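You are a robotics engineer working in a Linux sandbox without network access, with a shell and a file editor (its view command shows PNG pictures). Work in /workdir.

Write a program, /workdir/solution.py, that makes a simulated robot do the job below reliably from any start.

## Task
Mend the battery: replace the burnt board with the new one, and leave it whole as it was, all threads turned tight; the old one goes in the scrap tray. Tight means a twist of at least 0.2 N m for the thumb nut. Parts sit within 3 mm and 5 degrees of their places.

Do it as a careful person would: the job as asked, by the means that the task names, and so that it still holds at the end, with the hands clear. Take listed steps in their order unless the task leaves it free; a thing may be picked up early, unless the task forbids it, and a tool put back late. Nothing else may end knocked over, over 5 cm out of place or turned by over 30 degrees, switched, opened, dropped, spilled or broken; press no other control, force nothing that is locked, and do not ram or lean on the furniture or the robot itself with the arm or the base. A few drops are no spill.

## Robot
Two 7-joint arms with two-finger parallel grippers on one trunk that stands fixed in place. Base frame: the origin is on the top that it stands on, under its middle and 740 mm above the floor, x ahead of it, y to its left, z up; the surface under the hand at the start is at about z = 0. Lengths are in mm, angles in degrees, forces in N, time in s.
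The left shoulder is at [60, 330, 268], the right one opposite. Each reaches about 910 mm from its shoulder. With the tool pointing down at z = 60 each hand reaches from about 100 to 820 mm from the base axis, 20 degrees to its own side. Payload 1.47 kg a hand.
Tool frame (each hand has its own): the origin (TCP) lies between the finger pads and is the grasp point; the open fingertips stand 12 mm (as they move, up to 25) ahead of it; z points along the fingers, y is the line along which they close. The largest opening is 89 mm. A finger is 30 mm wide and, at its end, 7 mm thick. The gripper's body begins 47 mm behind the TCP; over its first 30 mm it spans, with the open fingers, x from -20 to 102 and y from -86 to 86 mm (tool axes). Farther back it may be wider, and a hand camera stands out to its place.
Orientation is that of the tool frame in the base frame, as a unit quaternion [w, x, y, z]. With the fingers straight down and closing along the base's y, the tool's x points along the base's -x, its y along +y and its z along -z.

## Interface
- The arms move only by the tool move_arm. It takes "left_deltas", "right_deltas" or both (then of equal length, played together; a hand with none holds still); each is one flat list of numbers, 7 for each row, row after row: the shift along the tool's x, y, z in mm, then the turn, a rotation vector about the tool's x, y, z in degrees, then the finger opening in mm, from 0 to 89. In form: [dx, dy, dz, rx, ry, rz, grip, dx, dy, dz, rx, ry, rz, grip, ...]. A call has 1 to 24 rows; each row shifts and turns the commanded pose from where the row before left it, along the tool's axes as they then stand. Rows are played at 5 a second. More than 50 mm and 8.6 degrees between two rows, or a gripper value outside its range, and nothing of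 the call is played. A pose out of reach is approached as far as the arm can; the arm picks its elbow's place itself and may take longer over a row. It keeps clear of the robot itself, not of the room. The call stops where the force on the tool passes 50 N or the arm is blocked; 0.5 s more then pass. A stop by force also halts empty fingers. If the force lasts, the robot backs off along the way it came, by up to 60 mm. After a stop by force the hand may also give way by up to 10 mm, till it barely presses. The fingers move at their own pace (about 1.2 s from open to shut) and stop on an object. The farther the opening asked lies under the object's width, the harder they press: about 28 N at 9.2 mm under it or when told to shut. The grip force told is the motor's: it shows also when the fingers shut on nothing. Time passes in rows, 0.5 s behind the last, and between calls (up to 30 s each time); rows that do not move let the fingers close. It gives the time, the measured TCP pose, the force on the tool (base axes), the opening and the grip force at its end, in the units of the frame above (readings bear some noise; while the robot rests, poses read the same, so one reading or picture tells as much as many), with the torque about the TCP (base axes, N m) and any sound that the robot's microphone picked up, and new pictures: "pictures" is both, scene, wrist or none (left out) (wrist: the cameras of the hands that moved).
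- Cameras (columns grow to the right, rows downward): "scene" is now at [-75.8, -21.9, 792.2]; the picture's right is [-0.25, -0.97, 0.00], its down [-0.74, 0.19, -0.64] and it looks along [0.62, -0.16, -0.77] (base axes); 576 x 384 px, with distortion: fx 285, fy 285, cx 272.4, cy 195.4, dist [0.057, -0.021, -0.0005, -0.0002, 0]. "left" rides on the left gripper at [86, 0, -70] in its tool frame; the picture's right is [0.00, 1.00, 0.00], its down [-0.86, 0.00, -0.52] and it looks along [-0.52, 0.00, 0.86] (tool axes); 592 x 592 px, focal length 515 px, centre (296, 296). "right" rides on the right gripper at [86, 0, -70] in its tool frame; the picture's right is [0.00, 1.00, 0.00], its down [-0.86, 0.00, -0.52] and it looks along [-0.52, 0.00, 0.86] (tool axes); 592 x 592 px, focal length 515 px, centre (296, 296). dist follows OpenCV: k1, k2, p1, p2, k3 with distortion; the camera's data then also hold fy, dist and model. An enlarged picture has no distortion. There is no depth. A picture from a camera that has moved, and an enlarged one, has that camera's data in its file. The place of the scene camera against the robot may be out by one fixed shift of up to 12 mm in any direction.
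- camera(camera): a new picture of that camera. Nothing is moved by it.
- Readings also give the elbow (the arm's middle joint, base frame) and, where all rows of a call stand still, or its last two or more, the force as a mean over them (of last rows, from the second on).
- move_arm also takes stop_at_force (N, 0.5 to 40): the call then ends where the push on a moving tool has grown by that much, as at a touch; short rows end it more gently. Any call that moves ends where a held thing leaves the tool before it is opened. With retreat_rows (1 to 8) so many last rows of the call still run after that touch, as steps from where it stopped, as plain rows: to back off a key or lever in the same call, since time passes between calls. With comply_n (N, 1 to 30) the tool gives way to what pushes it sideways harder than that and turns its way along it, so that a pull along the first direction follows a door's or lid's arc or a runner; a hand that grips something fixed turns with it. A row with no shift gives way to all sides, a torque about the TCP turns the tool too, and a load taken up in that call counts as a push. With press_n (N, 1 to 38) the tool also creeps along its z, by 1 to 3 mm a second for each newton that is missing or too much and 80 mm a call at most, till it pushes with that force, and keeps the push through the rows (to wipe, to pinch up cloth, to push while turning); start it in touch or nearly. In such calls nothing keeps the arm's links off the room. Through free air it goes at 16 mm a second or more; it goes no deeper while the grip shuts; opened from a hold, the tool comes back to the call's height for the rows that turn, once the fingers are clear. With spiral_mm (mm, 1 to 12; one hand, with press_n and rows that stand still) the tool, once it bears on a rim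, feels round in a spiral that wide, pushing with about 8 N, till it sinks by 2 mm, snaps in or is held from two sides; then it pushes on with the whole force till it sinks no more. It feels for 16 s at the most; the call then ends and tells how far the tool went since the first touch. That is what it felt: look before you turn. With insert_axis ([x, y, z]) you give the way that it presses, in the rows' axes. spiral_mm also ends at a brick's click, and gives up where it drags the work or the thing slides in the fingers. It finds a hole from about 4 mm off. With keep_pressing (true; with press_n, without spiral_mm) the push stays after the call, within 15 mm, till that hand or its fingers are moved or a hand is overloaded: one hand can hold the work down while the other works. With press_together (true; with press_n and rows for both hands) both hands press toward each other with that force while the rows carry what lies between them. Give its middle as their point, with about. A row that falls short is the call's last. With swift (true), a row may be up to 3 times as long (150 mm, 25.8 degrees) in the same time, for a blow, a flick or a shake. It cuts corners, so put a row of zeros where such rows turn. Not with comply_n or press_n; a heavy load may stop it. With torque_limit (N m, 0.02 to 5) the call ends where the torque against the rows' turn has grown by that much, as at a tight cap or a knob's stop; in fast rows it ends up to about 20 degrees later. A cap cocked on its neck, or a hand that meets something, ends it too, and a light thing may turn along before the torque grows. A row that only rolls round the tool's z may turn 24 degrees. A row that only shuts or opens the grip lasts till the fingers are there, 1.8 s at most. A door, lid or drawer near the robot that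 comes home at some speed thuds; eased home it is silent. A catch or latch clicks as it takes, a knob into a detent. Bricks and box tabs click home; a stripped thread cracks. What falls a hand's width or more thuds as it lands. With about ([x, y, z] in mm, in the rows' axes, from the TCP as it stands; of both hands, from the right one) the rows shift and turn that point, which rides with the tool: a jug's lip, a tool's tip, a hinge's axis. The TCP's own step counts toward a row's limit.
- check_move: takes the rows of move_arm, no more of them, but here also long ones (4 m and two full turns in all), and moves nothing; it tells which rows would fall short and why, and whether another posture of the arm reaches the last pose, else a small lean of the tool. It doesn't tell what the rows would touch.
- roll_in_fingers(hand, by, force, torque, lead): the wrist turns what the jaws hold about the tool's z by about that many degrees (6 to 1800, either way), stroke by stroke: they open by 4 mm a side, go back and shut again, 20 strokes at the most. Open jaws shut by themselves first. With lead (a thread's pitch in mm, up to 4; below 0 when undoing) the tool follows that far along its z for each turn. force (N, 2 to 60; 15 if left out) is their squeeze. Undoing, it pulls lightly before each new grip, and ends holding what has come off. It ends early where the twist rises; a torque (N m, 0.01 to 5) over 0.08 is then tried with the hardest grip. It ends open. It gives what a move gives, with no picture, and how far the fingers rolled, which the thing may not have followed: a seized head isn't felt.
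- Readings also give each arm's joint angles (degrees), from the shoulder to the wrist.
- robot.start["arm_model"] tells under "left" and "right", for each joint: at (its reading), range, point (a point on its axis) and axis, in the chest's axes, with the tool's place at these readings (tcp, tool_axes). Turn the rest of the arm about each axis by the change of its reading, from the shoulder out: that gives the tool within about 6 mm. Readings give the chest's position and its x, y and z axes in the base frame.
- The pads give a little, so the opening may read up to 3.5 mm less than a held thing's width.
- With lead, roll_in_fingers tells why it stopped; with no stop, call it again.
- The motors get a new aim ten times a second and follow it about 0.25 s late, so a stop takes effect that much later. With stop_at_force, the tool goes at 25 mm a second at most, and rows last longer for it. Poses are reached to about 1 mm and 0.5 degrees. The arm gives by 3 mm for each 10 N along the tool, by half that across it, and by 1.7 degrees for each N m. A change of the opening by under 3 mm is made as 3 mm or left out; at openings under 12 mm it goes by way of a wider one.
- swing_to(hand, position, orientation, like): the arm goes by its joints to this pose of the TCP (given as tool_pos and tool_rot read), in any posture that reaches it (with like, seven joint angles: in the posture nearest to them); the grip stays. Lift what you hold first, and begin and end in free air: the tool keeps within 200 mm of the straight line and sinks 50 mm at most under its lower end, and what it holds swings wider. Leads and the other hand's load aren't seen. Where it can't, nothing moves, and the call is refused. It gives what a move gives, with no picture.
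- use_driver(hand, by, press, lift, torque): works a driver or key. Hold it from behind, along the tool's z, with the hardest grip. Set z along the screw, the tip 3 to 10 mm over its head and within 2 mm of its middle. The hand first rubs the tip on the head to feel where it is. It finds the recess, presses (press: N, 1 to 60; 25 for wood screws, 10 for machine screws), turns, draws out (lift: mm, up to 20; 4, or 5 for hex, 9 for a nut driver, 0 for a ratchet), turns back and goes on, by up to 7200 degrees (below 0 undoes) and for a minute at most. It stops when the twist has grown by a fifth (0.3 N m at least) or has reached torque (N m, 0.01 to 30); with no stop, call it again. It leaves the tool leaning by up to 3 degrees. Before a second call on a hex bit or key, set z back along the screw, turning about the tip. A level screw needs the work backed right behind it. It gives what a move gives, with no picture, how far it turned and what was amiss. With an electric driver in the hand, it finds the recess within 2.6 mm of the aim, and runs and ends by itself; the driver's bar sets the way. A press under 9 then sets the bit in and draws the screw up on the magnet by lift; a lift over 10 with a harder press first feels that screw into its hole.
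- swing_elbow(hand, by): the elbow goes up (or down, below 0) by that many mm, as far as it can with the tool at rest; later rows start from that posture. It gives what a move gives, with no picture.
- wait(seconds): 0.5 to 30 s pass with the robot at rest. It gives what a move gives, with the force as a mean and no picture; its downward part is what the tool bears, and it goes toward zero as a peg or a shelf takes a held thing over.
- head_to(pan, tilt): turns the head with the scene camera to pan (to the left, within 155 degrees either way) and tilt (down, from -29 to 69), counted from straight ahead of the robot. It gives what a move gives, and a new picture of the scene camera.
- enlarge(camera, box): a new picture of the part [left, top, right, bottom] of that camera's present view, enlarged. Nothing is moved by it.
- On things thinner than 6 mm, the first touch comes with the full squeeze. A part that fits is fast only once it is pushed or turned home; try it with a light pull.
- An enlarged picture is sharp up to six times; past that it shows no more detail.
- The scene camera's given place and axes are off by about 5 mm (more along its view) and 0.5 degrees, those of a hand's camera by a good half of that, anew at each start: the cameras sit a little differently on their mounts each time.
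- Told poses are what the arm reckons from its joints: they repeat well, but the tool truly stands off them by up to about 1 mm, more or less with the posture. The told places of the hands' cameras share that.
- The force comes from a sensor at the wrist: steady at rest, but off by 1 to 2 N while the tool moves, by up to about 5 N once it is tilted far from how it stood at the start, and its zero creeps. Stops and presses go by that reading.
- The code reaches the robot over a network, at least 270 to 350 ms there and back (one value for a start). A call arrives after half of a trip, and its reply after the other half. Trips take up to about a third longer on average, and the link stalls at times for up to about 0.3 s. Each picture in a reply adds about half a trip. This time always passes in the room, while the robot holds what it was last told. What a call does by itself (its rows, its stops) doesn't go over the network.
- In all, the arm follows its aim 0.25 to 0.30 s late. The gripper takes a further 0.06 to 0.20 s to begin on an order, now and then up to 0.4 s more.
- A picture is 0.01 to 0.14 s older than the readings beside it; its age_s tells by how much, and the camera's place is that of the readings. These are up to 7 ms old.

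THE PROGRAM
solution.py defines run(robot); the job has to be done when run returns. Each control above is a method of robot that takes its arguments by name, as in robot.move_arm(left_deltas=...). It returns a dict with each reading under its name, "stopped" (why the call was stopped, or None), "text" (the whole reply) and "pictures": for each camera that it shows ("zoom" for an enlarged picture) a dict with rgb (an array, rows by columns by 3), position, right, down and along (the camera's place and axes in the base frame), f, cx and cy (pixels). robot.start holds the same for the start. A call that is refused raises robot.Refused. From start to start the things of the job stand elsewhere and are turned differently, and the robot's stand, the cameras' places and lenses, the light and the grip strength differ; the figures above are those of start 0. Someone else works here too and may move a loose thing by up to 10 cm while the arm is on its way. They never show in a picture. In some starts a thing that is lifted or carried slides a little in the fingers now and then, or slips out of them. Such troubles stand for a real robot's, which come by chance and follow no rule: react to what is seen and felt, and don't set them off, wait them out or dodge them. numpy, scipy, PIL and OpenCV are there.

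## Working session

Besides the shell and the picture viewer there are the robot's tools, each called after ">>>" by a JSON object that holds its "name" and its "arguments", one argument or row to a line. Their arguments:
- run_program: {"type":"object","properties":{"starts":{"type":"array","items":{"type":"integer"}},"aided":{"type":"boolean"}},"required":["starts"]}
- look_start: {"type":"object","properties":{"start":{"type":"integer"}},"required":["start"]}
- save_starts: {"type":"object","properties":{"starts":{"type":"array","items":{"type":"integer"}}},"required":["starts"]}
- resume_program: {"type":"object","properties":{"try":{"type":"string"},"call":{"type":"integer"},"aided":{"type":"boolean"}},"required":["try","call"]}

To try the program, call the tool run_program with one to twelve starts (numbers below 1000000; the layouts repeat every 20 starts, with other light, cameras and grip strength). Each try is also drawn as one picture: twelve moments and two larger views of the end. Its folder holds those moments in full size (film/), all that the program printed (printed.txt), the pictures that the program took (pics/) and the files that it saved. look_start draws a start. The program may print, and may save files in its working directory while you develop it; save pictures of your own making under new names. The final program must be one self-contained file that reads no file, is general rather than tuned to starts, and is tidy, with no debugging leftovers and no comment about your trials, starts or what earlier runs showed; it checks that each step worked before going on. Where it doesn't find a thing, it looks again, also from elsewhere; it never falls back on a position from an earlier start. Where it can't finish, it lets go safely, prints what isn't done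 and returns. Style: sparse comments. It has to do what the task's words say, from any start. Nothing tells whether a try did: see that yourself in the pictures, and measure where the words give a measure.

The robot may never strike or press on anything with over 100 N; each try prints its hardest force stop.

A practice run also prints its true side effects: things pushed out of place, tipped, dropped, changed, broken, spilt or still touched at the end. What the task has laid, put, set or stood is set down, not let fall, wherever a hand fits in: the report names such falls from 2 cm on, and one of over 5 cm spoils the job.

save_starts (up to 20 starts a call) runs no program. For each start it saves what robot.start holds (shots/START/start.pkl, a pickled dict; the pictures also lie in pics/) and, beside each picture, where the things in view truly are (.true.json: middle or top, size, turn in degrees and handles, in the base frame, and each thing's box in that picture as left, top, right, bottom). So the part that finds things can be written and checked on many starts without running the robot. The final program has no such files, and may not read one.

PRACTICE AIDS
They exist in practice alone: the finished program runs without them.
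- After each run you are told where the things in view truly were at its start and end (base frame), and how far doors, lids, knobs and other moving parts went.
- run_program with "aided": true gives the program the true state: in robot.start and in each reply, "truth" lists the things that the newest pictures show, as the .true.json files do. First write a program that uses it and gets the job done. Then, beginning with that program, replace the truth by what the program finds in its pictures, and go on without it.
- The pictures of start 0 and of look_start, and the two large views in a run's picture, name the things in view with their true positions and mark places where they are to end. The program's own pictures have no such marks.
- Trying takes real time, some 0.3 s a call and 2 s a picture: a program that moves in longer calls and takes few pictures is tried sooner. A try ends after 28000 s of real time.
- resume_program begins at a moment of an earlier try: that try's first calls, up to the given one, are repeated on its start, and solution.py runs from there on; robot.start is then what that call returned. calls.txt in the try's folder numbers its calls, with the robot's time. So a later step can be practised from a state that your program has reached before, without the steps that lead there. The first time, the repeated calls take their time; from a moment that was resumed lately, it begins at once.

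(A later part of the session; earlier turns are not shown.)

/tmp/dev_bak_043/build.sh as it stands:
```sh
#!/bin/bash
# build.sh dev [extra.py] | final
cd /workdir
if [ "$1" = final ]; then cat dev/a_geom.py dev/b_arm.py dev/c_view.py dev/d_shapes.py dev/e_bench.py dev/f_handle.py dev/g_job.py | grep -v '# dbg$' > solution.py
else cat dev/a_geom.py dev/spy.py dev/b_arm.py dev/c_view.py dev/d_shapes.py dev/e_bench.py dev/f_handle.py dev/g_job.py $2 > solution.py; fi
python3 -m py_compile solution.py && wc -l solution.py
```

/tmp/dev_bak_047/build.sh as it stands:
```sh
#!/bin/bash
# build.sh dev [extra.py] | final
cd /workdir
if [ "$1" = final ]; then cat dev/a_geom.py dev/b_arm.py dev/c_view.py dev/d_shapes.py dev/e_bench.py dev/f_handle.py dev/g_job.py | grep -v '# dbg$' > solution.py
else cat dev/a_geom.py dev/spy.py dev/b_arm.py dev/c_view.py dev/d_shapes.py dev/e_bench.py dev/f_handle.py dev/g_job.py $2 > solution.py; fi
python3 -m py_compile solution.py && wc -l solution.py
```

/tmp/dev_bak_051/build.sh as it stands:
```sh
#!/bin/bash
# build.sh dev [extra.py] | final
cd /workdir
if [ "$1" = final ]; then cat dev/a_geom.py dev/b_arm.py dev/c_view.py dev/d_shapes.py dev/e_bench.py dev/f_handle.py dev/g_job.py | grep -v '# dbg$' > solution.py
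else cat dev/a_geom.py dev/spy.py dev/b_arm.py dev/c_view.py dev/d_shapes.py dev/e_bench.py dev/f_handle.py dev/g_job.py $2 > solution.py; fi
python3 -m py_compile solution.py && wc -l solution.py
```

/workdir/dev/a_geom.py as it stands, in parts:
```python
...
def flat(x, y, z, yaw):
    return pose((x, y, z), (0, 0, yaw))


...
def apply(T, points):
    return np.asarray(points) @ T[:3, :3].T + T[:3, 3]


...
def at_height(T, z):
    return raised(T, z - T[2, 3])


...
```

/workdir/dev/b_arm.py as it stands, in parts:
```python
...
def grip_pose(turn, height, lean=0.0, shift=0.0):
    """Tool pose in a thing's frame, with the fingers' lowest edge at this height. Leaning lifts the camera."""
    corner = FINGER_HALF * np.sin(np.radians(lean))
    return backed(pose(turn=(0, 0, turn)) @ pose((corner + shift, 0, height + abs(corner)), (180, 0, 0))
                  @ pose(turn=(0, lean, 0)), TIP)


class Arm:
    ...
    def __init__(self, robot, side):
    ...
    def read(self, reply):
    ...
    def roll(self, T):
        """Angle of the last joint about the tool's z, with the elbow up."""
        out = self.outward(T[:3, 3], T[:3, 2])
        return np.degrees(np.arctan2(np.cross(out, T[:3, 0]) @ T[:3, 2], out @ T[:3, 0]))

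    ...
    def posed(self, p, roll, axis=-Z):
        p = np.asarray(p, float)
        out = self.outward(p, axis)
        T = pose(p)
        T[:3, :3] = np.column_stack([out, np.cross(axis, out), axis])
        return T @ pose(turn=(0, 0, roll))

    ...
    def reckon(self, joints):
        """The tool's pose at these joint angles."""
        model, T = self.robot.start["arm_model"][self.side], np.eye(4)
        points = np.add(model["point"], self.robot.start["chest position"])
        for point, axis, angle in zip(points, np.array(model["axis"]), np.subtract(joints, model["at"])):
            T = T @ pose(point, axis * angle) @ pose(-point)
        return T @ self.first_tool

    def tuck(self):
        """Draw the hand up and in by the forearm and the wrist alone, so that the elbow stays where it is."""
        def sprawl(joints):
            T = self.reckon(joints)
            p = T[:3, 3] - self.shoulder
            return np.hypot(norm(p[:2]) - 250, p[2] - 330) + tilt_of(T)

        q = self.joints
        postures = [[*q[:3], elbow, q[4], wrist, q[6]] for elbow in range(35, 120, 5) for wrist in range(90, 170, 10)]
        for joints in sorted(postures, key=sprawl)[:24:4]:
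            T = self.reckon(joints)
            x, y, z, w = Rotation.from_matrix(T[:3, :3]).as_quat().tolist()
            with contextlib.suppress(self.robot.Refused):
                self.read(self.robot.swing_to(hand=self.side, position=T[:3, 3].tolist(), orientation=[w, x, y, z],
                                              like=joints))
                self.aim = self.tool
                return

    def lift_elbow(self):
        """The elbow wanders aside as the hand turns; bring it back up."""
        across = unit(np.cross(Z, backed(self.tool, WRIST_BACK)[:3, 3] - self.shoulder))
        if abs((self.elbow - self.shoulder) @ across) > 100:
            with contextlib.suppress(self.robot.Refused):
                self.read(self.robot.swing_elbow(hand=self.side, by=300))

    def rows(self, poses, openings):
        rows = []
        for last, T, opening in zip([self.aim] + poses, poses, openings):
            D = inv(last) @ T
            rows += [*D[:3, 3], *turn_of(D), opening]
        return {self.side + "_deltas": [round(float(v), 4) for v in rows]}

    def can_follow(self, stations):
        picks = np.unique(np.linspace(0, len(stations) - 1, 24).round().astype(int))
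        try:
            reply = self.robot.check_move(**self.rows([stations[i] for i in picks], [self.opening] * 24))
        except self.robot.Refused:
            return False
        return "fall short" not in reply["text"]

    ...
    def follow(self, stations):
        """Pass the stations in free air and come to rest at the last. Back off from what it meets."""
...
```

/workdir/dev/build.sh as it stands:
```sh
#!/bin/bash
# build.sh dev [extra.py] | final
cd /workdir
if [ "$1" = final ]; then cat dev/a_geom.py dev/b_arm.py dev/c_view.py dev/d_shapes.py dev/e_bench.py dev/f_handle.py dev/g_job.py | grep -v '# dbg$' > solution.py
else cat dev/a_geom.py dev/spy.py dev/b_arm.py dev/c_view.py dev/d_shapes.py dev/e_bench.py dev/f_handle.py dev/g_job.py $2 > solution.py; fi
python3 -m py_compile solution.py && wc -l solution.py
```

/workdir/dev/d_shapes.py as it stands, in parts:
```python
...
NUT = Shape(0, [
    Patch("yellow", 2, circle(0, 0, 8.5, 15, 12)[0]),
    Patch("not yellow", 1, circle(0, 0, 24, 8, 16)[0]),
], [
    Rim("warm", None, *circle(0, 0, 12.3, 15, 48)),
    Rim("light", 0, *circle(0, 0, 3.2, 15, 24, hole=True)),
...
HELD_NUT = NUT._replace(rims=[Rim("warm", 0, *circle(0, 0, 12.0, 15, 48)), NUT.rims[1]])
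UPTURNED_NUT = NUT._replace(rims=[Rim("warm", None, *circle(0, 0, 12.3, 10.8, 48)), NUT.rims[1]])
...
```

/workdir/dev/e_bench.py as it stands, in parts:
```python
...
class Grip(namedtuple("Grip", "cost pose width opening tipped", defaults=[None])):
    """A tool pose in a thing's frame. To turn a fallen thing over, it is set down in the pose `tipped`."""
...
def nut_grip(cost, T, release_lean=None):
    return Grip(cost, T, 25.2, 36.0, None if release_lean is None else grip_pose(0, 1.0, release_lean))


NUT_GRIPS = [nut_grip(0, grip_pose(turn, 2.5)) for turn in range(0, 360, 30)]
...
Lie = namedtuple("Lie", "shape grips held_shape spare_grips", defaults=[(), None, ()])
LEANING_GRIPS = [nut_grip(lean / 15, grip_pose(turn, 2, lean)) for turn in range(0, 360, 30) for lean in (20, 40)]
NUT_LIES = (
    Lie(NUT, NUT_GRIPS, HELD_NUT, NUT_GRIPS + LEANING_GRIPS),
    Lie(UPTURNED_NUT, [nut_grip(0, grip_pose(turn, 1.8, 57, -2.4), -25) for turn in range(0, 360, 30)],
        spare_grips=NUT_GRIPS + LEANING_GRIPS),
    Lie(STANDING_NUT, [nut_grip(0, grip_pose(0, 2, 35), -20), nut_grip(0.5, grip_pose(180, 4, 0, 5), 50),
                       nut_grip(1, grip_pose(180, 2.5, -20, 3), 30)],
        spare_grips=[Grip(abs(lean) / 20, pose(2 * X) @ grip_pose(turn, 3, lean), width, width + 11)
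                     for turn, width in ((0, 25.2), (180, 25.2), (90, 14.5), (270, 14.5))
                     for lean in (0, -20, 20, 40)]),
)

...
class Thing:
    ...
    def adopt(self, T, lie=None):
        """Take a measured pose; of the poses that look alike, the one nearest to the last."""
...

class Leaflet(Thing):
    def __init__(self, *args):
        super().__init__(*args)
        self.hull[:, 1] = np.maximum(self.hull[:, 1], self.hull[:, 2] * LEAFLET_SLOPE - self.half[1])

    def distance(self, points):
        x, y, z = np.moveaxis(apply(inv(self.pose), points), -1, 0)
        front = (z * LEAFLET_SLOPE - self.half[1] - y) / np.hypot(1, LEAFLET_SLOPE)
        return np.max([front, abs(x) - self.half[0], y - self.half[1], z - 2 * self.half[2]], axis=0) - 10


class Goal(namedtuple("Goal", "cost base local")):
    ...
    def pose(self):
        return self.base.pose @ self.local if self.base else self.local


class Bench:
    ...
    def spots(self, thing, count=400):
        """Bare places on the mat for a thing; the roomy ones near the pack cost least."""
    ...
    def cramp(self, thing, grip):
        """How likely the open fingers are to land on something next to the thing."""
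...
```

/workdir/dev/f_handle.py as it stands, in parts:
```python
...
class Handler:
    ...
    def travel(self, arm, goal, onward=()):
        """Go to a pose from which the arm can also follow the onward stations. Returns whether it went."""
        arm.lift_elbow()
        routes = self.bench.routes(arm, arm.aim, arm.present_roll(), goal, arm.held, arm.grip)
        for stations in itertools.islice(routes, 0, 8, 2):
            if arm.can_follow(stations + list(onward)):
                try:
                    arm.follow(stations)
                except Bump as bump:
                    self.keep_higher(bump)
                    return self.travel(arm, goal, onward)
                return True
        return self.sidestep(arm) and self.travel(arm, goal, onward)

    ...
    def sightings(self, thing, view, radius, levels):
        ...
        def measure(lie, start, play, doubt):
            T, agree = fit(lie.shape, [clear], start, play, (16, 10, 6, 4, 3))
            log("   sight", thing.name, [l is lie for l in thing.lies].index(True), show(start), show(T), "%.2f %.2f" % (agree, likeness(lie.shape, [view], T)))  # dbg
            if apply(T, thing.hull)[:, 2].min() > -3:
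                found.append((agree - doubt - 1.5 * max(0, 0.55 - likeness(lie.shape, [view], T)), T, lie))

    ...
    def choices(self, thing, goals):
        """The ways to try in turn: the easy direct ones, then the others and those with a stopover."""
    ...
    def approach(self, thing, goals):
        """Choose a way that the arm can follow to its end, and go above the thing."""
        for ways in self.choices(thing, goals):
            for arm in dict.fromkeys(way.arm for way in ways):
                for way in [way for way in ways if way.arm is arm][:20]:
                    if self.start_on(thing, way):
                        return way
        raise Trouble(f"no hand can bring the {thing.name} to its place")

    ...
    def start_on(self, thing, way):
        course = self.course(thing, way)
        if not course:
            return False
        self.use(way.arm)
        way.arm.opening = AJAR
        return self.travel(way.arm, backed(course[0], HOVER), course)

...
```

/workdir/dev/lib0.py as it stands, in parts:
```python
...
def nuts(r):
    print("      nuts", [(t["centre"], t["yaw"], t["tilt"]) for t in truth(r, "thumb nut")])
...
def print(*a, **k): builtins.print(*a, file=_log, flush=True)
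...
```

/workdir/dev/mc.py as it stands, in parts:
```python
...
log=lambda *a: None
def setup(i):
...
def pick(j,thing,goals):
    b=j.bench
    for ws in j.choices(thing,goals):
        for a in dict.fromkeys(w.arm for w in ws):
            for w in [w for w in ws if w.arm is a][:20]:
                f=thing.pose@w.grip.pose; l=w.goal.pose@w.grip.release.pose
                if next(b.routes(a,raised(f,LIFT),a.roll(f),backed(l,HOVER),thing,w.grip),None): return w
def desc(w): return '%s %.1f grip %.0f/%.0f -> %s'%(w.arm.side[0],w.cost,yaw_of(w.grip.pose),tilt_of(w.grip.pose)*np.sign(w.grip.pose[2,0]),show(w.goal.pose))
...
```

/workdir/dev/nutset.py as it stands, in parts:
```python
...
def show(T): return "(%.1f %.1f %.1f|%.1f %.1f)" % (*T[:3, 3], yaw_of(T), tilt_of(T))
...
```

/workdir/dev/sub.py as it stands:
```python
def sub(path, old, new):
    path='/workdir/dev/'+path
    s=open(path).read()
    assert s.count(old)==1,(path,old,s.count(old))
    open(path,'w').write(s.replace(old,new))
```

```bash
cd /workdir; grep -E "^(OK|REFUSED|[0-9]+ [0-9]+ )" runs/056_start431/printed.txt | cut -c1-110; grep swing runs/056_start431/log.txt | sed 's/{.*}//' | cut -c1-260
```

```text
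330 300 90 [-2.7, -35.0, 1.8, 131.4, 1.3, 83.6, 88.3]
OK [44.0, -7.4, -39.1, 106.4, 175.2, -79.3, -83.8] clock: 14.7
OK [-20.5, -36.5, 14.7, 131.2, 8.6, 84.4, 80.6] clock: 20.4
330 300 -60 [16.1, -35.8, -11.4, 131.2, -6.6, 84.1, -52.6]
OK [41.1, -7.2, -36.6, 106.4, 175.5, -79.2, 125.5] clock: 31.8
OK [21.3, -36.6, -15.1, 131.2, -9.0, 84.5, -49.9] clock: 39.2
370 380 90 [-8.6, -18.6, 7.0, 112.2, 2.3, 86.4, 87.8]
OK [-19.2, 12.8, 24.6, 78.8, 174.8, -89.3, -85.3] clock: 49.8
OK [-1.5, -18.4, 1.2, 112.4, 0.4, 86.3, 89.7] clock: 55.9
370 380 -60 [18.5, -19.4, -14.9, 112.4, -4.9, 86.3, -55.5]
OK [-17.8, 13.0, 23.1, 78.6, 174.8, -89.6, 124.9] clock: 67.3
OK [-1.7, -18.5, 1.5, 112.4, 0.3, 86.1, -60.1] clock: 72.6
300 450 90 [-14.6, -5.7, 13.9, 111.2, 1.6, 74.5, 88.4]
OK [-33.1, 35.6, 59.9, 72.4, 149.6, -87.9, -67.4] clock: 83.4
OK [-14.3, -6.1, 13.5, 111.6, 1.7, 74.2, 88.7] clock: 88.4
300 450 -60 [-6.5, -5.7, 6.4, 111.3, 0.2, 74.5, -60.6]
OK [-26.0, 31.3, 44.9, 71.0, 158.4, -86.0, 136.1] clock: 98.4
OK [11.8, -5.7, -11.2, 111.2, -1.2, 74.5, -59.1] clock: 104.8
300 230 90 [-14.0, -51.9, 9.0, 145.0, 7.2, 86.3, 81.1]
OK [19.3, -19.7, -13.9, 124.2, 175.3, -74.8, -82.6] clock: 115.2
OK [-27.8, -53.9, 17.2, 144.3, 14.0, 88.5, 72.2] clock: 120.7
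300 230 -60 [18.5, -52.0, -11.7, 144.5, -9.3, 87.1, -48.4]
REFUSED [18.5, -52.0, -11.7, 144.5, 175, -87.1, 131.60000000000002] it found no way there; nothing moved
#3 swing R  t15 n0 g p[359.7,-329.9,329.9] yaw-90.2 tilt0.2 q[44,-7,-39,106,175,-79,-83] F[-0.1,-0.1,0.2] Mz-0.01 gap88.8/0 
#4 swing R  t20 n0 g p[360.0,-329.7,329.9] yaw-90.2 tilt0.2 q[-20,-36,14,131,8,84,80] F[0.4,0.2,0.3] Mz-0.01 gap88.8/0 
#6 swing R  t32 n0 g p[359.7,-330.4,329.9] yaw60.0 tilt0.3 q[41,-7,-36,106,175,-79,125] F[0.1,0.2,-0.1] Mz-0.01 gap88.8/0 
#7 swing R  t39 n0 g p[360.3,-329.9,330.1] yaw59.9 tilt0.0 q[21,-36,-15,131,-9,84,-49] F[0.1,0.2,0.0] Mz-0.01 gap88.8/0 
#9 swing R  t50 n0 g p[440.2,-329.8,370.1] yaw-89.8 tilt0.3 q[-19,12,24,78,174,-89,-85] F[0.0,0.3,0.3] Mz-0.01 gap88.8/0 
#10 swing R  t56 n0 g p[439.4,-330.1,369.4] yaw-90.2 tilt0.2 q[-1,-18,1,112,0,86,89] F[-0.1,0.1,0.0] Mz0.00 gap88.8/0 
#12 swing R  t67 n0 g p[440.2,-329.9,369.6] yaw59.9 tilt0.2 q[-17,13,23,78,174,-89,124] F[0.2,-0.2,0.2] Mz-0.01 gap88.8/0 
#13 swing R  t73 n0 g p[440.0,-329.9,370.1] yaw59.7 tilt0.2 q[-1,-18,1,112,0,86,-60] F[0.4,0.1,0.1] Mz0.00 gap88.8/0 
#15 swing R  t83 n0 g p[509.9,-330.1,299.6] yaw-90.2 tilt0.3 q[-33,35,59,72,149,-87,-67] F[-0.3,0.0,0.8] Mz0.00 gap88.8/0 
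#16 swing R  t88 n0 g p[509.6,-330.2,300.4] yaw-90.2 tilt0.2 q[-14,-6,13,111,1,74,88] F[0.2,-0.3,0.4] Mz0.00 gap88.8/0 
#18 swing R  t98 n0 g p[509.8,-330.3,299.9] yaw59.9 tilt0.2 q[-26,31,44,71,158,-86,136] F[0.0,-0.2,-0.1] Mz0.00 gap88.8/0 
#19 swing R  t105 n0 g p[509.9,-330.2,300.0] yaw60.1 tilt0.1 q[11,-5,-11,111,-1,74,-59] F[0.5,0.3,0.3] Mz0.01 gap88.8/0 
#21 swing R  t115 n0 g p[290.5,-329.2,299.8] yaw-89.9 tilt0.3 q[19,-19,-13,124,175,-74,-82] F[0.3,-0.3,0.4] Mz0.00 gap88.8/0 
#22 swing R  t121 n0 g p[289.7,-330.0,299.9] yaw-90.2 tilt0.3 q[-27,-53,17,144,14,88,72] F[0.1,-0.1,0.3] Mz-0.01 gap88.8/0 
#24 swing_to REFUSED it found no way there; nothing moved
```

```bash
cd /workdir/dev; cat > e_tmp.py <<'E'
from sub import sub
sub('b_arm.py','''        for joints in sorted(postures, key=sprawl)[:24:4]:
            T = self.reckon(joints)
            x, y, z, w = Rotation.from_matrix(T[:3, :3]).as_quat().tolist()
            with contextlib.suppress(self.robot.Refused):
                self.read(self.robot.swing_to(hand=self.side, position=T[:3, 3].tolist(), orientation=[w, x, y, z],
                                              like=joints))
                self.aim = self.tool
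                return
''','''        for joints in sorted(postures, key=sprawl)[:24:4]:
            if self.swing(self.reckon(joints), joints):
                return

    def swing(self, T, joints):
        """Go to T by the joints, in the posture nearest to these. Returns whether it went."""
        x, y, z, w = Rotation.from_matrix(T[:3, :3]).as_quat().tolist()
        try:
            self.read(self.robot.swing_to(hand=self.side, position=T[:3, 3].tolist(), orientation=[w, x, y, z],
                                          like=[float(angle) for angle in joints]))
        except self.robot.Refused:
            return False
        self.aim = self.tool
        return True

    def unfold(self):
        """Leaning may leave the wrist folded over backward, where it reaches little; swing it round high up."""
        top = at_height(self.aim, max(self.aim[2, 3], 340))
        if abs(self.joints[4]) > 90 and self.joints[5] < 0 and not self.held and self.can_follow([top]):
            log("   UNFOLD")  # dbg
            self.follow([top])
            (x, y, _), roll = top[:3, 3] - self.shoulder, np.clip(self.roll(top), -140, 140)
            self.swing(self.posed(top[:3, 3], roll),
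                       [-self.sign * np.degrees(np.arctan2(y, x)), -20, 0, 110, 0, 85, -self.sign * roll])
''')
sub('f_handle.py','''        arm.lift_elbow()
        routes =''','''        arm.lift_elbow()
        arm.unfold()
        routes =''')
sub('e_bench.py','''LEANING_GRIPS = [nut_grip(lean / 15, grip_pose(turn, 2, lean)) for turn in range(0, 360, 30) for lean in (20, 40)]
NUT_LIES = (
    Lie(NUT, NUT_GRIPS, HELD_NUT, NUT_GRIPS + LEANING_GRIPS),
    Lie(UPTURNED_NUT, [nut_grip(0, grip_pose(turn, 1.8, 57, -2.4), -25) for turn in range(0, 360, 30)],
        spare_grips=NUT_GRIPS + LEANING_GRIPS),
''','''SLANTS = ((0, 0), (0, -8), (0, 8), (10, 0), (10, -8), (10, 8), (20, 0), (20, -6), (40, 0))  # lean, shift
SPARE_NUT_GRIPS = [nut_grip(lean / 15 + abs(shift) / 4, grip_pose(turn, 2.2, lean, shift))
                   for turn in range(0, 360, 30) for lean, shift in SLANTS]
NUT_LIES = (
    Lie(NUT, NUT_GRIPS, HELD_NUT, SPARE_NUT_GRIPS),
    Lie(UPTURNED_NUT, [nut_grip(0, grip_pose(turn, 1.8, 57, -2.4), -25) for turn in range(0, 360, 30)],
        spare_grips=SPARE_NUT_GRIPS),
''')
sub('e_bench.py','''        spare_grips=[Grip(abs(lean) / 20, pose(2 * X) @ grip_pose(turn, 3, lean), width, width + 11)
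                     for turn, width in ((0, 25.2), (180, 25.2), (90, 14.5), (270, 14.5))
                     for lean in (0, -20, 20, 40)]),
''','''        spare_grips=[Grip(abs(lean) / 20 + abs(shift) / 4, pose(2 * X) @ grip_pose(turn, 3, lean, shift),
                          width, width + 11)
                     for turn, width in ((0, 25.2), (180, 25.2), (90, 14.5), (270, 14.5))
                     for lean, shift in SLANTS + ((-20, 0),)]),
''')
sub('e_bench.py','''        super().__init__(*args)
''','''        super().__init__(*args)
        self.margin = LEAFLET_MARGINS[0]
''')
sub('e_bench.py','''z - 2 * self.half[2]], axis=0) - 10
''','''z - 2 * self.half[2]], axis=0) - self.margin
''')
sub('e_bench.py','''class Leaflet(Thing):
''','''LEAFLET_MARGINS = (10.0, 0.0)  # its place is known only roughly; the second is for want of any other way


class Leaflet(Thing):
''')
sub('f_handle.py','''        for ways in self.choices(thing, goals):
            for arm in dict.fromkeys(way.arm for way in ways):
                for way in [way for way in ways if way.arm is arm][:20]:
                    if self.start_on(thing, way):
                        return way
''','''        for margin in LEAFLET_MARGINS:
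            self.bench.leaflet.margin = margin
            for ways in self.choices(thing, goals):
                for arm in dict.fromkeys(way.arm for way in ways):
                    for way in [way for way in ways if way.arm is arm][:20]:
                        if self.start_on(thing, way):
                            return way
''')
sub('f_handle.py','''            if apply(T, thing.hull)[:, 2].min() > -3:
''','''            doubt += 0.05 * (thing in bench.plates and lie is not thing.lies[0])
            if apply(T, thing.hull)[:, 2].min() > -3:
''')
E
python3 e_tmp.py; rm e_tmp.py; cd ..; dev/build.sh dev; cat > tmp/t.py <<'E'
import sys,json; sys.path.insert(0,'/workdir/dev')
from mc import *
for lay,T,lie,other,leaf in ((8,flat(326,-50.7,0,2.5),2,flat(400,40,0,0),None),(18,flat(393.7,151.6,0,0),0,flat(160,121,0,0),flat(502,110.5,0,-90.7))):
    j,b=setup(lay); nut=b.nuts[1]; b.nuts[0].pose=other; nut.adopt(T,nut.lies[lie])
    if leaf is not None: b.leaflet.pose=leaf
    for m in LEAFLET_MARGINS:
        b.leaflet.margin=m; t=time.time()
        w=pick(j,nut,b.spots(nut)); print(lay,m,w and (desc(w),show(nut.pose@w.grip.pose),b.cramp(nut,w.grip)),time.time()-t)
E
python3 tmp/t.py; grep -B1 -A14 "DROPPED hatch \[546" runs/055_start425/log.txt | cut -c1-150
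```

```text
1830 solution.py
8 10.0 ('l 32.7 grip 180/20 -> (460.0 160.0 0.0|-90.0 0.0)', '(337.2 -50.2 31.2|-177.5 20.0)', np.float64(15.440711875777652)) 3.827655792236328
8 0.0 ('l 32.0 grip 180/20 -> (460.0 160.0 0.0|-90.0 0.0)', '(337.2 -50.2 31.2|-177.5 20.0)', np.float64(15.440711875777652)) 3.697831630706787
18 10.0 None 2.019343614578247
18 0.0 ('r 13.5 grip 180/10 -> (280.0 -80.0 0.0|-90.0 0.0)', '(387.3 151.6 28.9|180.0 10.0)', np.int64(0)) 2.31752347946167
      T (service,[561,-165,21],-1,7) (thumbn,[510,-154,8],-91,0)
   DROPPED hatch [546.8, -93.7, 163.5] [([561.0, -165.0, 21.0], 7)]
   MISSING hatch
#333 move_ R  t666 n2 g0.0 p[547.1,-94.1,204.4] yaw-6.9 tilt0.0 q[30,14,-5,102,1,62,31] F[0.6,0.0,0.0] Mz0.02 gap0.0/21 
#334 check R ok
#335 move_ R  t668 n2 g89.0 p[546.4,-94.5,240.3] yaw-6.8 tilt0.3 q[30,13,-5,98,1,68,31] F[-0.1,-0.2,-0.5] Mz0.01 gap52.8/0 
#336 move_ R {'pictures': 'wrist'} t669 n1 g89.0 p[546.5,-94.3,240.3] yaw-6.8 tilt0.1 q[30,13,-5,98,1,68,31] F[0.3,0.3,0.0] Mz0.02 gap89.0/0 
   sight hatch 0 (550.5 -167.1 0.0|0.0 0.0) (550.0 -167.1 0.0|0.9 0.0) 0.79 0.77
   sight hatch 0 (550.5 -167.1 0.0|0.0 0.0) (557.1 -165.2 5.6|-0.9 6.0) 0.93 0.79
   sight hatch 1 (558.5 -163.1 0.0|0.0 0.0) (559.8 -161.7 0.0|0.9 0.0) 0.86 0.79
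   sight hatch 1 (558.5 -163.1 0.0|0.0 0.0) (559.0 -163.1 -3.5|-0.3 4.2) 0.91 0.79
   seen hatch 0.86 (559.8 -161.7 0.0|0.9 0.0) 1
Traceback (most recent call last):
  File "solution.py", line 1837, in run
    step()
    ~~~~^^
```

```bash
cd /workdir; dev/build.sh dev dev/x_drop.py
```

```text
1873 solution.py
```

>>> {"name": "run_program", "arguments": {
  "starts": [425,426,427,428,438,433,434,435,436,437,439,441],
  "aided": true
}}

```text
start 425: the program ran to its end; ended at 807 s after 418 calls; force stops 0; side effects: rp nut1 on the floor; picture: runs/057_start425/film.png
truly, at the start (base frame, mm): new board middle [282.0, -103.0, 8.0], turned 54.0 degrees; service hatch middle [570.0, -40.0, 79.0], turned 0.0 degrees; thumb nut middle [500.0, -40.0, 79.0], turned 0.0 degrees; thumb nut middle [640.0, -40.0, 79.0], turned 0.0 degrees; scrap top [875.0, -126.0, 4.0], turned -29.0 degrees; leaflet middle [679.0, 201.0, 133.0], turned 17.0 degrees; scooter pack middle [540.0, -40.0, 44.0], turned 0.0 degrees
truly, at the end (base frame, mm): service hatch middle [571.0, -41.0, 79.0], turned 0.0 degrees; thumb nut middle [3061.0, 1674.0, -727.0], turned -150.0 degrees; thumb nut middle [540.0, -160.0, 8.0], turned 79.0 degrees; burnt board middle [863.0, -118.0, 12.0], turned -9.0 degrees; scrap top [875.0, -126.0, 4.0], turned -29.0 degrees; scooter pack middle [540.0, -40.0, 44.0], turned 0.0 degrees
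Stopped: the thumb nut is not to be found (screw a thumb nut on tight)

start 426: the program ran to its end; ended at 883 s after 434 calls; force stops 0; side effects: none; picture: runs/057_start426/film.png
truly, at the start (base frame, mm): new board middle [835.0, 110.0, 8.0], turned 108.0 degrees; service hatch middle [530.0, 40.0, 79.0], turned -180.0 degrees; thumb nut middle [600.0, 40.0, 79.0], turned -180.0 degrees; thumb nut middle [460.0, 40.0, 79.0], turned -180.0 degrees; scrap top [250.0, 99.0, 4.0], turned -146.0 degrees; leaflet middle [604.0, -224.0, 133.0], turned -160.0 degrees; scrap tray middle [250.0, 99.0, 15.0], turned -146.0 degrees; scooter pack middle [560.0, 40.0, 44.0], turned -180.0 degrees
truly, at the end (base frame, mm): service hatch middle [530.0, 40.0, 78.0], turned 180.0 degrees; thumb nut middle [600.0, 40.0, 79.0], turned -23.0 degrees; thumb nut middle [460.0, 40.0, 79.0], turned 82.0 degrees; burnt board middle [248.0, 98.0, 12.0], turned 34.0 degrees; scrap top [250.0, 99.0, 4.0], turned -146.0 degrees; scooter pack middle [560.0, 40.0, 44.0], turned 180.0 degrees; leaflet middle [604.0, -224.0, 133.0], turned -160.0 degrees; scrap tray middle [250.0, 99.0, 15.0], turned -146.0 degrees
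done {'thumb nut': 2, 'hatch': 1, 'burnt board': 2, 'new board': 1}

start 427: the program ran to its end; ended at 1022 s after 548 calls; force stops 0; side effects: none; picture: runs/057_start427/film.png
truly, at the start (base frame, mm): new board middle [197.0, 135.0, 8.0], turned 133.0 degrees; service hatch middle [260.0, -120.0, 79.0], turned -90.0 degrees; thumb nut middle [260.0, -50.0, 79.0], turned -90.0 degrees; thumb nut middle [260.0, -190.0, 79.0], turned -90.0 degrees; scrap top [214.0, -356.0, 4.0], turned -96.0 degrees; leaflet middle [509.0, -139.0, 133.0], turned -82.0 degrees; scooter pack middle [260.0, -90.0, 44.0], turned -90.0 degrees; scrap tray middle [214.0, -356.0, 15.0], turned -96.0 degrees
truly, at the end (base frame, mm): service hatch middle [260.0, -119.0, 78.0], turned -90.0 degrees; thumb nut middle [260.0, -50.0, 79.0], turned -147.0 degrees; thumb nut middle [259.0, -190.0, 79.0], turned -34.0 degrees; burnt board middle [228.0, -329.0, 12.0], turned -96.0 degrees; scrap top [214.0, -356.0, 4.0], turned -96.0 degrees; scooter pack middle [260.0, -90.0, 44.0], turned -90.0 degrees; leaflet middle [509.0, -139.0, 133.0], turned -82.0 degrees; scrap tray middle [214.0, -356.0, 15.0], turned -96.0 degrees
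done {'thumb nut': 2, 'burnt board': 1, 'new board': 1}

start 428: the program ran to its end; ended at 1137 s after 569 calls; force stops 0; side effects: none; picture: runs/057_start428/film.png
truly, at the start (base frame, mm): new board middle [276.0, 194.0, 8.0], turned -26.0 degrees; service hatch middle [260.0, -70.0, 79.0], turned -90.0 degrees; thumb nut middle [260.0, 0.0, 79.0], turned -90.0 degrees; thumb nut middle [260.0, -140.0, 79.0], turned -90.0 degrees; scrap top [252.0, -303.0, 4.0], turned -108.0 degrees; leaflet middle [518.0, -229.0, 133.0], turned -79.0 degrees; scooter pack middle [260.0, -40.0, 44.0], turned -90.0 degrees; scrap tray middle [252.0, -303.0, 15.0], turned -108.0 degrees
truly, at the end (base frame, mm): service hatch middle [260.0, -71.0, 78.0], turned -90.0 degrees; thumb nut middle [260.0, 0.0, 79.0], turned -67.0 degrees; thumb nut middle [260.0, -140.0, 79.0], turned 131.0 degrees; burnt board middle [252.0, -305.0, 12.0], turned -108.0 degrees; scrap top [252.0, -304.0, 4.0], turned -108.0 degrees; scooter pack middle [260.0, -40.0, 44.0], turned -90.0 degrees; scrap tray middle [252.0, -304.0, 15.0], turned -108.0 degrees; leaflet middle [518.0, -229.0, 133.0], turned -79.0 degrees
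done {'thumb nut': 2, 'burnt board': 1}

start 438: the program ran to its end; ended at 1190 s after 640 calls; force stops 0; side effects: none; picture: runs/057_start438/film.png
truly, at the start (base frame, mm): new board middle [224.0, 428.0, 8.0], turned -143.0 degrees; service hatch middle [260.0, 130.0, 79.0], turned -90.0 degrees; thumb nut middle [260.0, 200.0, 79.0], turned -90.0 degrees; thumb nut middle [260.0, 60.0, 79.0], turned -90.0 degrees; scrap top [152.0, -72.0, 4.0], turned -86.0 degrees; leaflet middle [506.0, 106.0, 133.0], turned -91.0 degrees; scooter pack middle [260.0, 160.0, 44.0], turned -90.0 degrees; scrap tray middle [152.0, -72.0, 15.0], turned -86.0 degrees
truly, at the end (base frame, mm): service hatch middle [260.0, 129.0, 78.0], turned -90.0 degrees; thumb nut middle [261.0, 200.0, 79.0], turned -79.0 degrees; thumb nut middle [261.0, 60.0, 79.0], turned -26.0 degrees; burnt board middle [151.0, -66.0, 12.0], turned -86.0 degrees; scrap top [152.0, -72.0, 4.0], turned -86.0 degrees; scooter pack middle [261.0, 160.0, 44.0], turned -90.0 degrees; leaflet middle [507.0, 106.0, 133.0], turned -91.0 degrees; scrap tray middle [152.0, -72.0, 15.0], turned -86.0 degrees
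done {'thumb nut': 2, 'hatch': 2, 'burnt board': 1, 'new board': 2}

start 433: the program ran to its end; ended at 748 s after 381 calls; force stops 0; side effects: none; picture: runs/057_start433/film.png
truly, at the start (base frame, mm): new board middle [241.0, 285.0, 8.0], turned -114.0 degrees; service hatch middle [260.0, 30.0, 79.0], turned -90.0 degrees; thumb nut middle [260.0, 100.0, 79.0], turned -90.0 degrees; thumb nut middle [260.0, -40.0, 79.0], turned -90.0 degrees; scrap top [272.0, -278.0, 4.0], turned -69.0 degrees; scooter pack middle [260.0, 60.0, 44.0], turned -90.0 degrees; leaflet middle [512.0, -76.0, 133.0], turned -81.0 degrees; scrap tray middle [272.0, -278.0, 15.0], turned -69.0 degrees
truly, at the end (base frame, mm): service hatch middle [260.0, 30.0, 79.0], turned -90.0 degrees; thumb nut middle [259.0, 99.0, 79.0], turned -82.0 degrees; thumb nut middle [705.0, 643.0, 13.0], turned 52.0 degrees; burnt board middle [271.0, -277.0, 12.0], turned -69.0 degrees; scrap top [272.0, -278.0, 4.0], turned -69.0 degrees; scooter pack middle [259.0, 59.0, 44.0], turned -90.0 degrees; leaflet middle [512.0, -76.0, 133.0], turned -81.0 degrees
Stopped: no hand can bring the thumb nut to its place (screw a thumb nut on tight)

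start 434: the program ran to its end; ended at 1239 s after 607 calls; force stops 0; side effects: none; picture: runs/057_start434/film.png
truly, at the start (base frame, mm): new board middle [186.0, 286.0, 8.0], turned 72.0 degrees; service hatch middle [260.0, 30.0, 79.0], turned -90.0 degrees; thumb nut middle [260.0, 100.0, 79.0], turned -90.0 degrees; thumb nut middle [260.0, -40.0, 79.0], turned -90.0 degrees; scrap top [250.0, -250.0, 4.0], turned -82.0 degrees; leaflet middle [515.0, -17.0, 133.0], turned -105.0 degrees; scrap tray middle [250.0, -250.0, 15.0], turned -82.0 degrees; scooter pack middle [260.0, 60.0, 44.0], turned -90.0 degrees
truly, at the end (base frame, mm): service hatch middle [260.0, 29.0, 78.0], turned -90.0 degrees; thumb nut middle [260.0, 99.0, 79.0], turned -7.0 degrees; thumb nut middle [260.0, -41.0, 79.0], turned 168.0 degrees; burnt board middle [251.0, -252.0, 12.0], turned -81.0 degrees; scrap top [250.0, -250.0, 4.0], turned -82.0 degrees; scooter pack middle [260.0, 59.0, 44.0], turned -90.0 degrees; leaflet middle [515.0, -17.0, 133.0], turned -105.0 degrees; scrap tray middle [250.0, -250.0, 15.0], turned -82.0 degrees
done {'thumb nut': 2, 'new board': 2, 'hatch': 2}

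start 435: the program ran to its end; ended at 881 s after 531 calls; force stops 0; side effects: none; picture: runs/057_start435/film.png
truly, at the start (base frame, mm): new board middle [157.0, 210.0, 8.0], turned -151.0 degrees; service hatch middle [260.0, -70.0, 79.0], turned -90.0 degrees; thumb nut middle [260.0, 0.0, 79.0], turned -90.0 degrees; thumb nut middle [260.0, -140.0, 79.0], turned -90.0 degrees; scrap top [260.0, -329.0, 4.0], turned -99.0 degrees; scooter pack middle [260.0, -40.0, 44.0], turned -90.0 degrees; leaflet middle [544.0, -130.0, 133.0], turned -84.0 degrees; scrap tray middle [260.0, -329.0, 15.0], turned -99.0 degrees
truly, at the end (base frame, mm): service hatch middle [261.0, -70.0, 78.0], turned -90.0 degrees; thumb nut middle [261.0, 0.0, 79.0], turned -60.0 degrees; thumb nut middle [261.0, -140.0, 79.0], turned -43.0 degrees; burnt board middle [260.0, -328.0, 12.0], turned -98.0 degrees; scrap top [260.0, -329.0, 4.0], turned -99.0 degrees; scooter pack middle [261.0, -40.0, 44.0], turned -90.0 degrees; leaflet middle [544.0, -130.0, 133.0], turned -84.0 degrees; scrap tray middle [260.0, -329.0, 15.0], turned -99.0 degrees
done {'hatch': 2}

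start 436: the program ran to its end; ended at 829 s after 401 calls; force stops 0; side effects: none; picture: runs/057_start436/film.png
truly, at the start (base frame, mm): new board middle [467.0, -246.0, 8.0], turned -161.0 degrees; service hatch middle [570.0, -40.0, 79.0], turned 0.0 degrees; thumb nut middle [500.0, -40.0, 79.0], turned 0.0 degrees; thumb nut middle [640.0, -40.0, 79.0], turned 0.0 degrees; scrap top [832.0, -117.0, 4.0], turned -21.0 degrees; scooter pack middle [540.0, -40.0, 44.0], turned 0.0 degrees; leaflet middle [682.0, 213.0, 133.0], turned -21.0 degrees
truly, at the end (base frame, mm): service hatch middle [570.0, -40.0, 78.0], turned 0.0 degrees; thumb nut middle [500.0, -40.0, 79.0], turned 108.0 degrees; thumb nut middle [640.0, -40.0, 79.0], turned 28.0 degrees; burnt board middle [819.0, -112.0, 12.0], turned -1.0 degrees; scrap top [832.0, -117.0, 4.0], turned -21.0 degrees; scooter pack middle [540.0, -40.0, 44.0], turned 0.0 degrees; leaflet middle [682.0, 213.0, 133.0], turned -21.0 degrees; scrap tray middle [832.0, -117.0, 15.0], turned -21.0 degrees
done {'burnt board': 1, 'thumb nut': 2}

start 437: the program ran to its end; ended at 904 s after 379 calls; force stops 0; side effects: none; picture: runs/057_start437/film.png
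truly, at the start (base frame, mm): new board middle [204.0, 217.0, 8.0], turned 25.0 degrees; service hatch middle [260.0, -170.0, 79.0], turned -90.0 degrees; thumb nut middle [260.0, -100.0, 79.0], turned -90.0 degrees; thumb nut middle [260.0, -240.0, 79.0], turned -90.0 degrees; leaflet middle [453.0, -125.0, 133.0], turned -96.0 degrees; scooter pack middle [260.0, -140.0, 44.0], turned -90.0 degrees
truly, at the end (base frame, mm): new board middle [204.0, 217.0, 8.0], turned 25.0 degrees; service hatch middle [260.0, -169.0, 79.0], turned -90.0 degrees; thumb nut middle [256.0, -93.0, 85.0], turned -45.0 degrees; thumb nut middle [260.0, -239.0, 79.0], turned -90.0 degrees; scooter pack middle [260.0, -139.0, 44.0], turned -90.0 degrees; leaflet middle [453.0, -125.0, 133.0], turned -96.0 degrees
Stopped: the thumb nut doesn't stay in the fingers or doesn't go to its place (take off a thumb nut)

start 439: the program ran to its end; ended at 967 s after 485 calls; force stops 0; side effects: none; picture: runs/057_start439/film.png
truly, at the start (base frame, mm): new board middle [246.0, 323.0, 8.0], turned -79.0 degrees; service hatch middle [260.0, 30.0, 79.0], turned -90.0 degrees; thumb nut middle [260.0, 100.0, 79.0], turned -90.0 degrees; thumb nut middle [260.0, -40.0, 79.0], turned -90.0 degrees; scrap top [262.0, -259.0, 4.0], turned -123.0 degrees; leaflet middle [527.0, 44.0, 133.0], turned -94.0 degrees; scooter pack middle [260.0, 60.0, 44.0], turned -90.0 degrees; scrap tray middle [262.0, -259.0, 15.0], turned -123.0 degrees
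truly, at the end (base frame, mm): service hatch middle [259.0, 30.0, 78.0], turned -90.0 degrees; thumb nut middle [260.0, 100.0, 79.0], turned -7.0 degrees; thumb nut middle [260.0, -40.0, 79.0], turned 159.0 degrees; burnt board middle [263.0, -259.0, 12.0], turned -123.0 degrees; scrap top [262.0, -259.0, 4.0], turned -123.0 degrees; scooter pack middle [260.0, 60.0, 44.0], turned -90.0 degrees; leaflet middle [527.0, 44.0, 133.0], turned -94.0 degrees; scrap tray middle [262.0, -259.0, 15.0], turned -123.0 degrees
done {'thumb nut': 2, 'new board': 2}

start 441: the program ran to its end; ended at 1097 s after 546 calls; force stops 0; side effects: none; picture: runs/057_start441/film.png
truly, at the start (base frame, mm): new board middle [249.0, 224.0, 8.0], turned -23.0 degrees; service hatch middle [160.0, -20.0, 79.0], turned -90.0 degrees; thumb nut middle [160.0, 50.0, 79.0], turned -90.0 degrees; thumb nut middle [160.0, -90.0, 79.0], turned -90.0 degrees; scrap top [226.0, -312.0, 4.0], turned -69.0 degrees; leaflet middle [458.0, 0.0, 133.0], turned -83.0 degrees; scrap tray middle [226.0, -312.0, 15.0], turned -69.0 degrees; scooter pack middle [160.0, 10.0, 44.0], turned -90.0 degrees
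truly, at the end (base frame, mm): service hatch middle [159.0, -20.0, 78.0], turned -90.0 degrees; thumb nut middle [160.0, 49.0, 79.0], turned -34.0 degrees; thumb nut middle [160.0, -91.0, 79.0], turned -75.0 degrees; burnt board middle [220.0, -313.0, 12.0], turned -69.0 degrees; scrap top [226.0, -312.0, 4.0], turned -69.0 degrees; scooter pack middle [160.0, 9.0, 44.0], turned -90.0 degrees; leaflet middle [458.0, 0.0, 133.0], turned -83.0 degrees; scrap tray middle [226.0, -312.0, 15.0], turned -69.0 degrees
done {'thumb nut': 2, 'burnt board': 2}
```

```bash
cd /workdir; echo == 437; grep -vE "^ *sight" runs/057_start437/log.txt | awk '/DROPPED/{f=1} f' | grep -E "DROPPED|seen|way|spot|MISS|put|check . .*short|leant|BUMP|stopped|  T |in hand" | head -60 | cut -c1-200; echo == 433;  grep -vE "^ *sight|^      T " runs/057_start433/log.txt | tac | awk '{print} /DROPPED/{exit}' | tac | grep -E "DROPPED|seen|way|spot|MISS|put|check . .*short|leant|BUMP|stopped" | tail -30 | cut -c1-200; grep -c UNFOLD runs/057*/log.txt
```

```text
== 437
   DROPPED thumb nut [259.9, -99.2, 151.5] [([256.0, -93.0, 85.0], 60), ([260.0, -239.0, 79.0], 0)]
   seen thumb nut 0.56 (251.5 -85.4 75.5|123.5 26.2) 2
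   seen thumb nut 0.56 (251.5 -85.4 75.5|123.5 26.2) 2
   seen thumb nut 0.56 (251.5 -85.4 75.5|123.5 26.2) 2
   seen thumb nut 0.70 (252.1 -85.4 73.5|-58.0 24.6) 2
   seen thumb nut 0.70 (252.1 -85.4 73.5|-58.0 24.6) 2
   seen thumb nut 0.70 (252.1 -85.4 73.5|-58.0 24.6) 2
   way thumb nut left 7.1 grip 0/35 (240.0 100.0 0.0|-0.1 0.0) rolls -8 -42 stretch 353 280 z 155
   seen thumb nut 0.52 (256.3 -92.3 72.0|-58.3 0.0) 2
   MISSING thumb nut
   seen thumb nut 0.47 (253.4 -87.1 67.3|-55.6 8.6) 2
   seen thumb nut 0.64 (256.4 -90.0 72.0|0.1 0.0) 0
   seen thumb nut 0.64 (256.4 -90.0 72.0|0.1 0.0) 0
   seen thumb nut 0.66 (252.4 -86.1 72.0|0.0 0.0) 1
   seen thumb nut 0.75 (252.0 -85.6 74.5|-59.7 25.0) 2
   way thumb nut right 9.6 grip 180/0 (140.0 80.0 0.0|-150.1 0.0) rolls -85 -139 stretch 224 510 z 155
   seen thumb nut 0.45 (254.3 -91.9 72.0|35.3 0.0) 0
   MISSING thumb nut
   seen thumb nut 0.60 (253.3 -88.0 72.0|30.8 0.0) 0
   seen thumb nut 0.60 (253.3 -88.0 72.0|30.8 0.0) 0
   seen thumb nut 0.60 (253.3 -88.0 72.0|30.8 0.0) 0
   seen thumb nut 0.68 (255.3 -90.3 80.0|35.3 0.0) 1
   seen thumb nut 0.68 (255.3 -90.3 80.0|35.3 0.0) 1
   seen thumb nut 0.68 (255.3 -90.3 80.0|35.3 0.0) 1
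   way thumb nut right 5.5 grip 120/57 (140.0 80.0 0.0|-0.0 0.0) rolls -105 67 stretch 236 376 z 160
   seen thumb nut 0.34 (257.8 -92.8 72.0|30.9 0.0) 1
   MISSING thumb nut
   seen thumb nut 0.54 (255.6 -91.2 80.0|30.9 0.0) 1
   seen thumb nut 0.55 (257.6 -95.0 73.0|-38.7 17.1) 2
   seen thumb nut 0.55 (257.6 -95.0 73.0|-38.7 17.1) 2
   seen thumb nut 0.73 (251.9 -86.7 76.1|-58.6 24.2) 2
   seen thumb nut 0.73 (251.9 -86.7 76.1|-58.6 24.2) 2
   seen thumb nut 0.73 (251.9 -86.7 76.1|-58.6 24.2) 2
   way thumb nut right 8.2 grip 180/-20 (140.0 80.0 0.0|120.0 0.0) rolls -74 -61 stretch 255 263 z 157
   seen thumb nut 0.50 (254.7 -90.1 83.0|0.0 1.5) 1
   MISSING thumb nut
   seen thumb nut 0.70 (251.6 -85.2 80.0|48.5 0.0) 0
   seen thumb nut 0.70 (251.6 -85.2 80.0|48.5 0.0) 0
   seen thumb nut 0.70 (251.6 -85.2 80.0|48.5 0.0) 0
   seen thumb nut 0.70 (251.6 -85.2 80.0|48.5 0.0) 0
   seen thumb nut 0.70 (251.6 -85.2 80.0|48.5 0.0) 0
   seen thumb nut 0.70 (251.6 -85.2 80.0|48.5 0.0) 0
   way thumb nut right 3.9 grip 30/0 (140.0 20.0 0.0|-0.0 0.0) rolls 22 47 stretch 250 283 z 157
   seen thumb nut 0.49 (257.1 -94.4 72.7|-30.6 13.5) 2
   MISSING thumb nut
   seen thumb nut 0.52 (257.8 -95.1 70.7|-33.8 18.7) 2
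   seen thumb nut 0.52 (257.8 -95.1 70.7|-33.8 18.7) 2
   seen thumb nut 0.56 (258.0 -95.3 72.7|-35.1 19.6) 2
   seen thumb nut 0.58 (252.1 -88.3 68.5|-59.0 19.8) 2
   seen thumb nut 0.60 (252.9 -89.1 80.0|0.0 0.0) 0
   seen thumb nut 0.60 (252.9 -89.1 80.0|0.0 0.0) 0
   way thumb nut right 4.0 grip 90/0 (260.0 80.0 0.0|-0.0 0.0) rolls -39 -26 stretch 248 380 z 158
   seen thumb nut 0.56 (255.5 -97.1 72.0|-0.0 0.0) 1
   way thumb nut left 8.6 grip -120/57 (140.0 80.0 0.0|-0.0 0.0) rolls 90 -55 stretch 313 240 z 153
   seen thumb nut 0.49 (252.2 -97.5 70.0|61.5 10.3) 1
   MISSING thumb nut
   seen thumb nut 0.48 (257.7 -87.3 68.0|22.0 0.0) 0
   seen thumb nut 0.64 (253.8 -93.1 68.0|35.3 0.0) 0
   seen thumb nut 0.64 (253.8 -93.1 68.0|35.3 0.0) 0
   seen thumb nut 0.64 (253.8 -93.1 68.0|35.3 0.0) 0
== 433
   DROPPED thumb nut [294.7, 78.4, 166.0] [([259.0, 99.0, 79.0], 0), ([555.0, 467.0, 13.0], 90)]
   MISSING thumb nut
   seen thumb nut -0.16 (257.1 114.2 80.0|-99.1 0.0) 2
   seen thumb nut 0.23 (266.6 116.5 81.9|-88.4 12.4) 2
   seen thumb nut 0.23 (266.6 116.5 81.9|-88.4 12.4) 2
   seen thumb nut 0.23 (266.6 116.5 81.9|-88.4 12.4) 2
   seen thumb nut 0.42 (266.7 115.3 80.0|-91.8 0.0) 2
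   seen thumb nut 0.42 (266.7 115.3 80.0|-91.8 0.0) 2
   spot thumb nut 0.29 (212.0 204.0 0.0|0.0 0.0)
   spot thumb nut 0.83 (708.0 640.0 0.0|0.0 0.0)
   seen thumb nut -0.88 (258.4 -39.5 66.6|-90.1 0.0) 0
   seen thumb nut -0.88 (258.4 -39.5 66.6|-90.1 0.0) 0
   seen thumb nut -0.88 (258.4 -39.5 66.6|-90.1 0.0) 0
    way = self.take(thing, final)
    way = self.approach(thing, goals)
runs/057_start425/log.txt:0
runs/057_start426/log.txt:0
runs/057_start427/log.txt:0
runs/057_start428/log.txt:0
runs/057_start433/log.txt:0
runs/057_start434/log.txt:0
runs/057_start435/log.txt:0
runs/057_start436/log.txt:0
runs/057_start437/log.txt:1
runs/057_start438/log.txt:0
runs/057_start439/log.txt:0
runs/057_start441/log.txt:0
```

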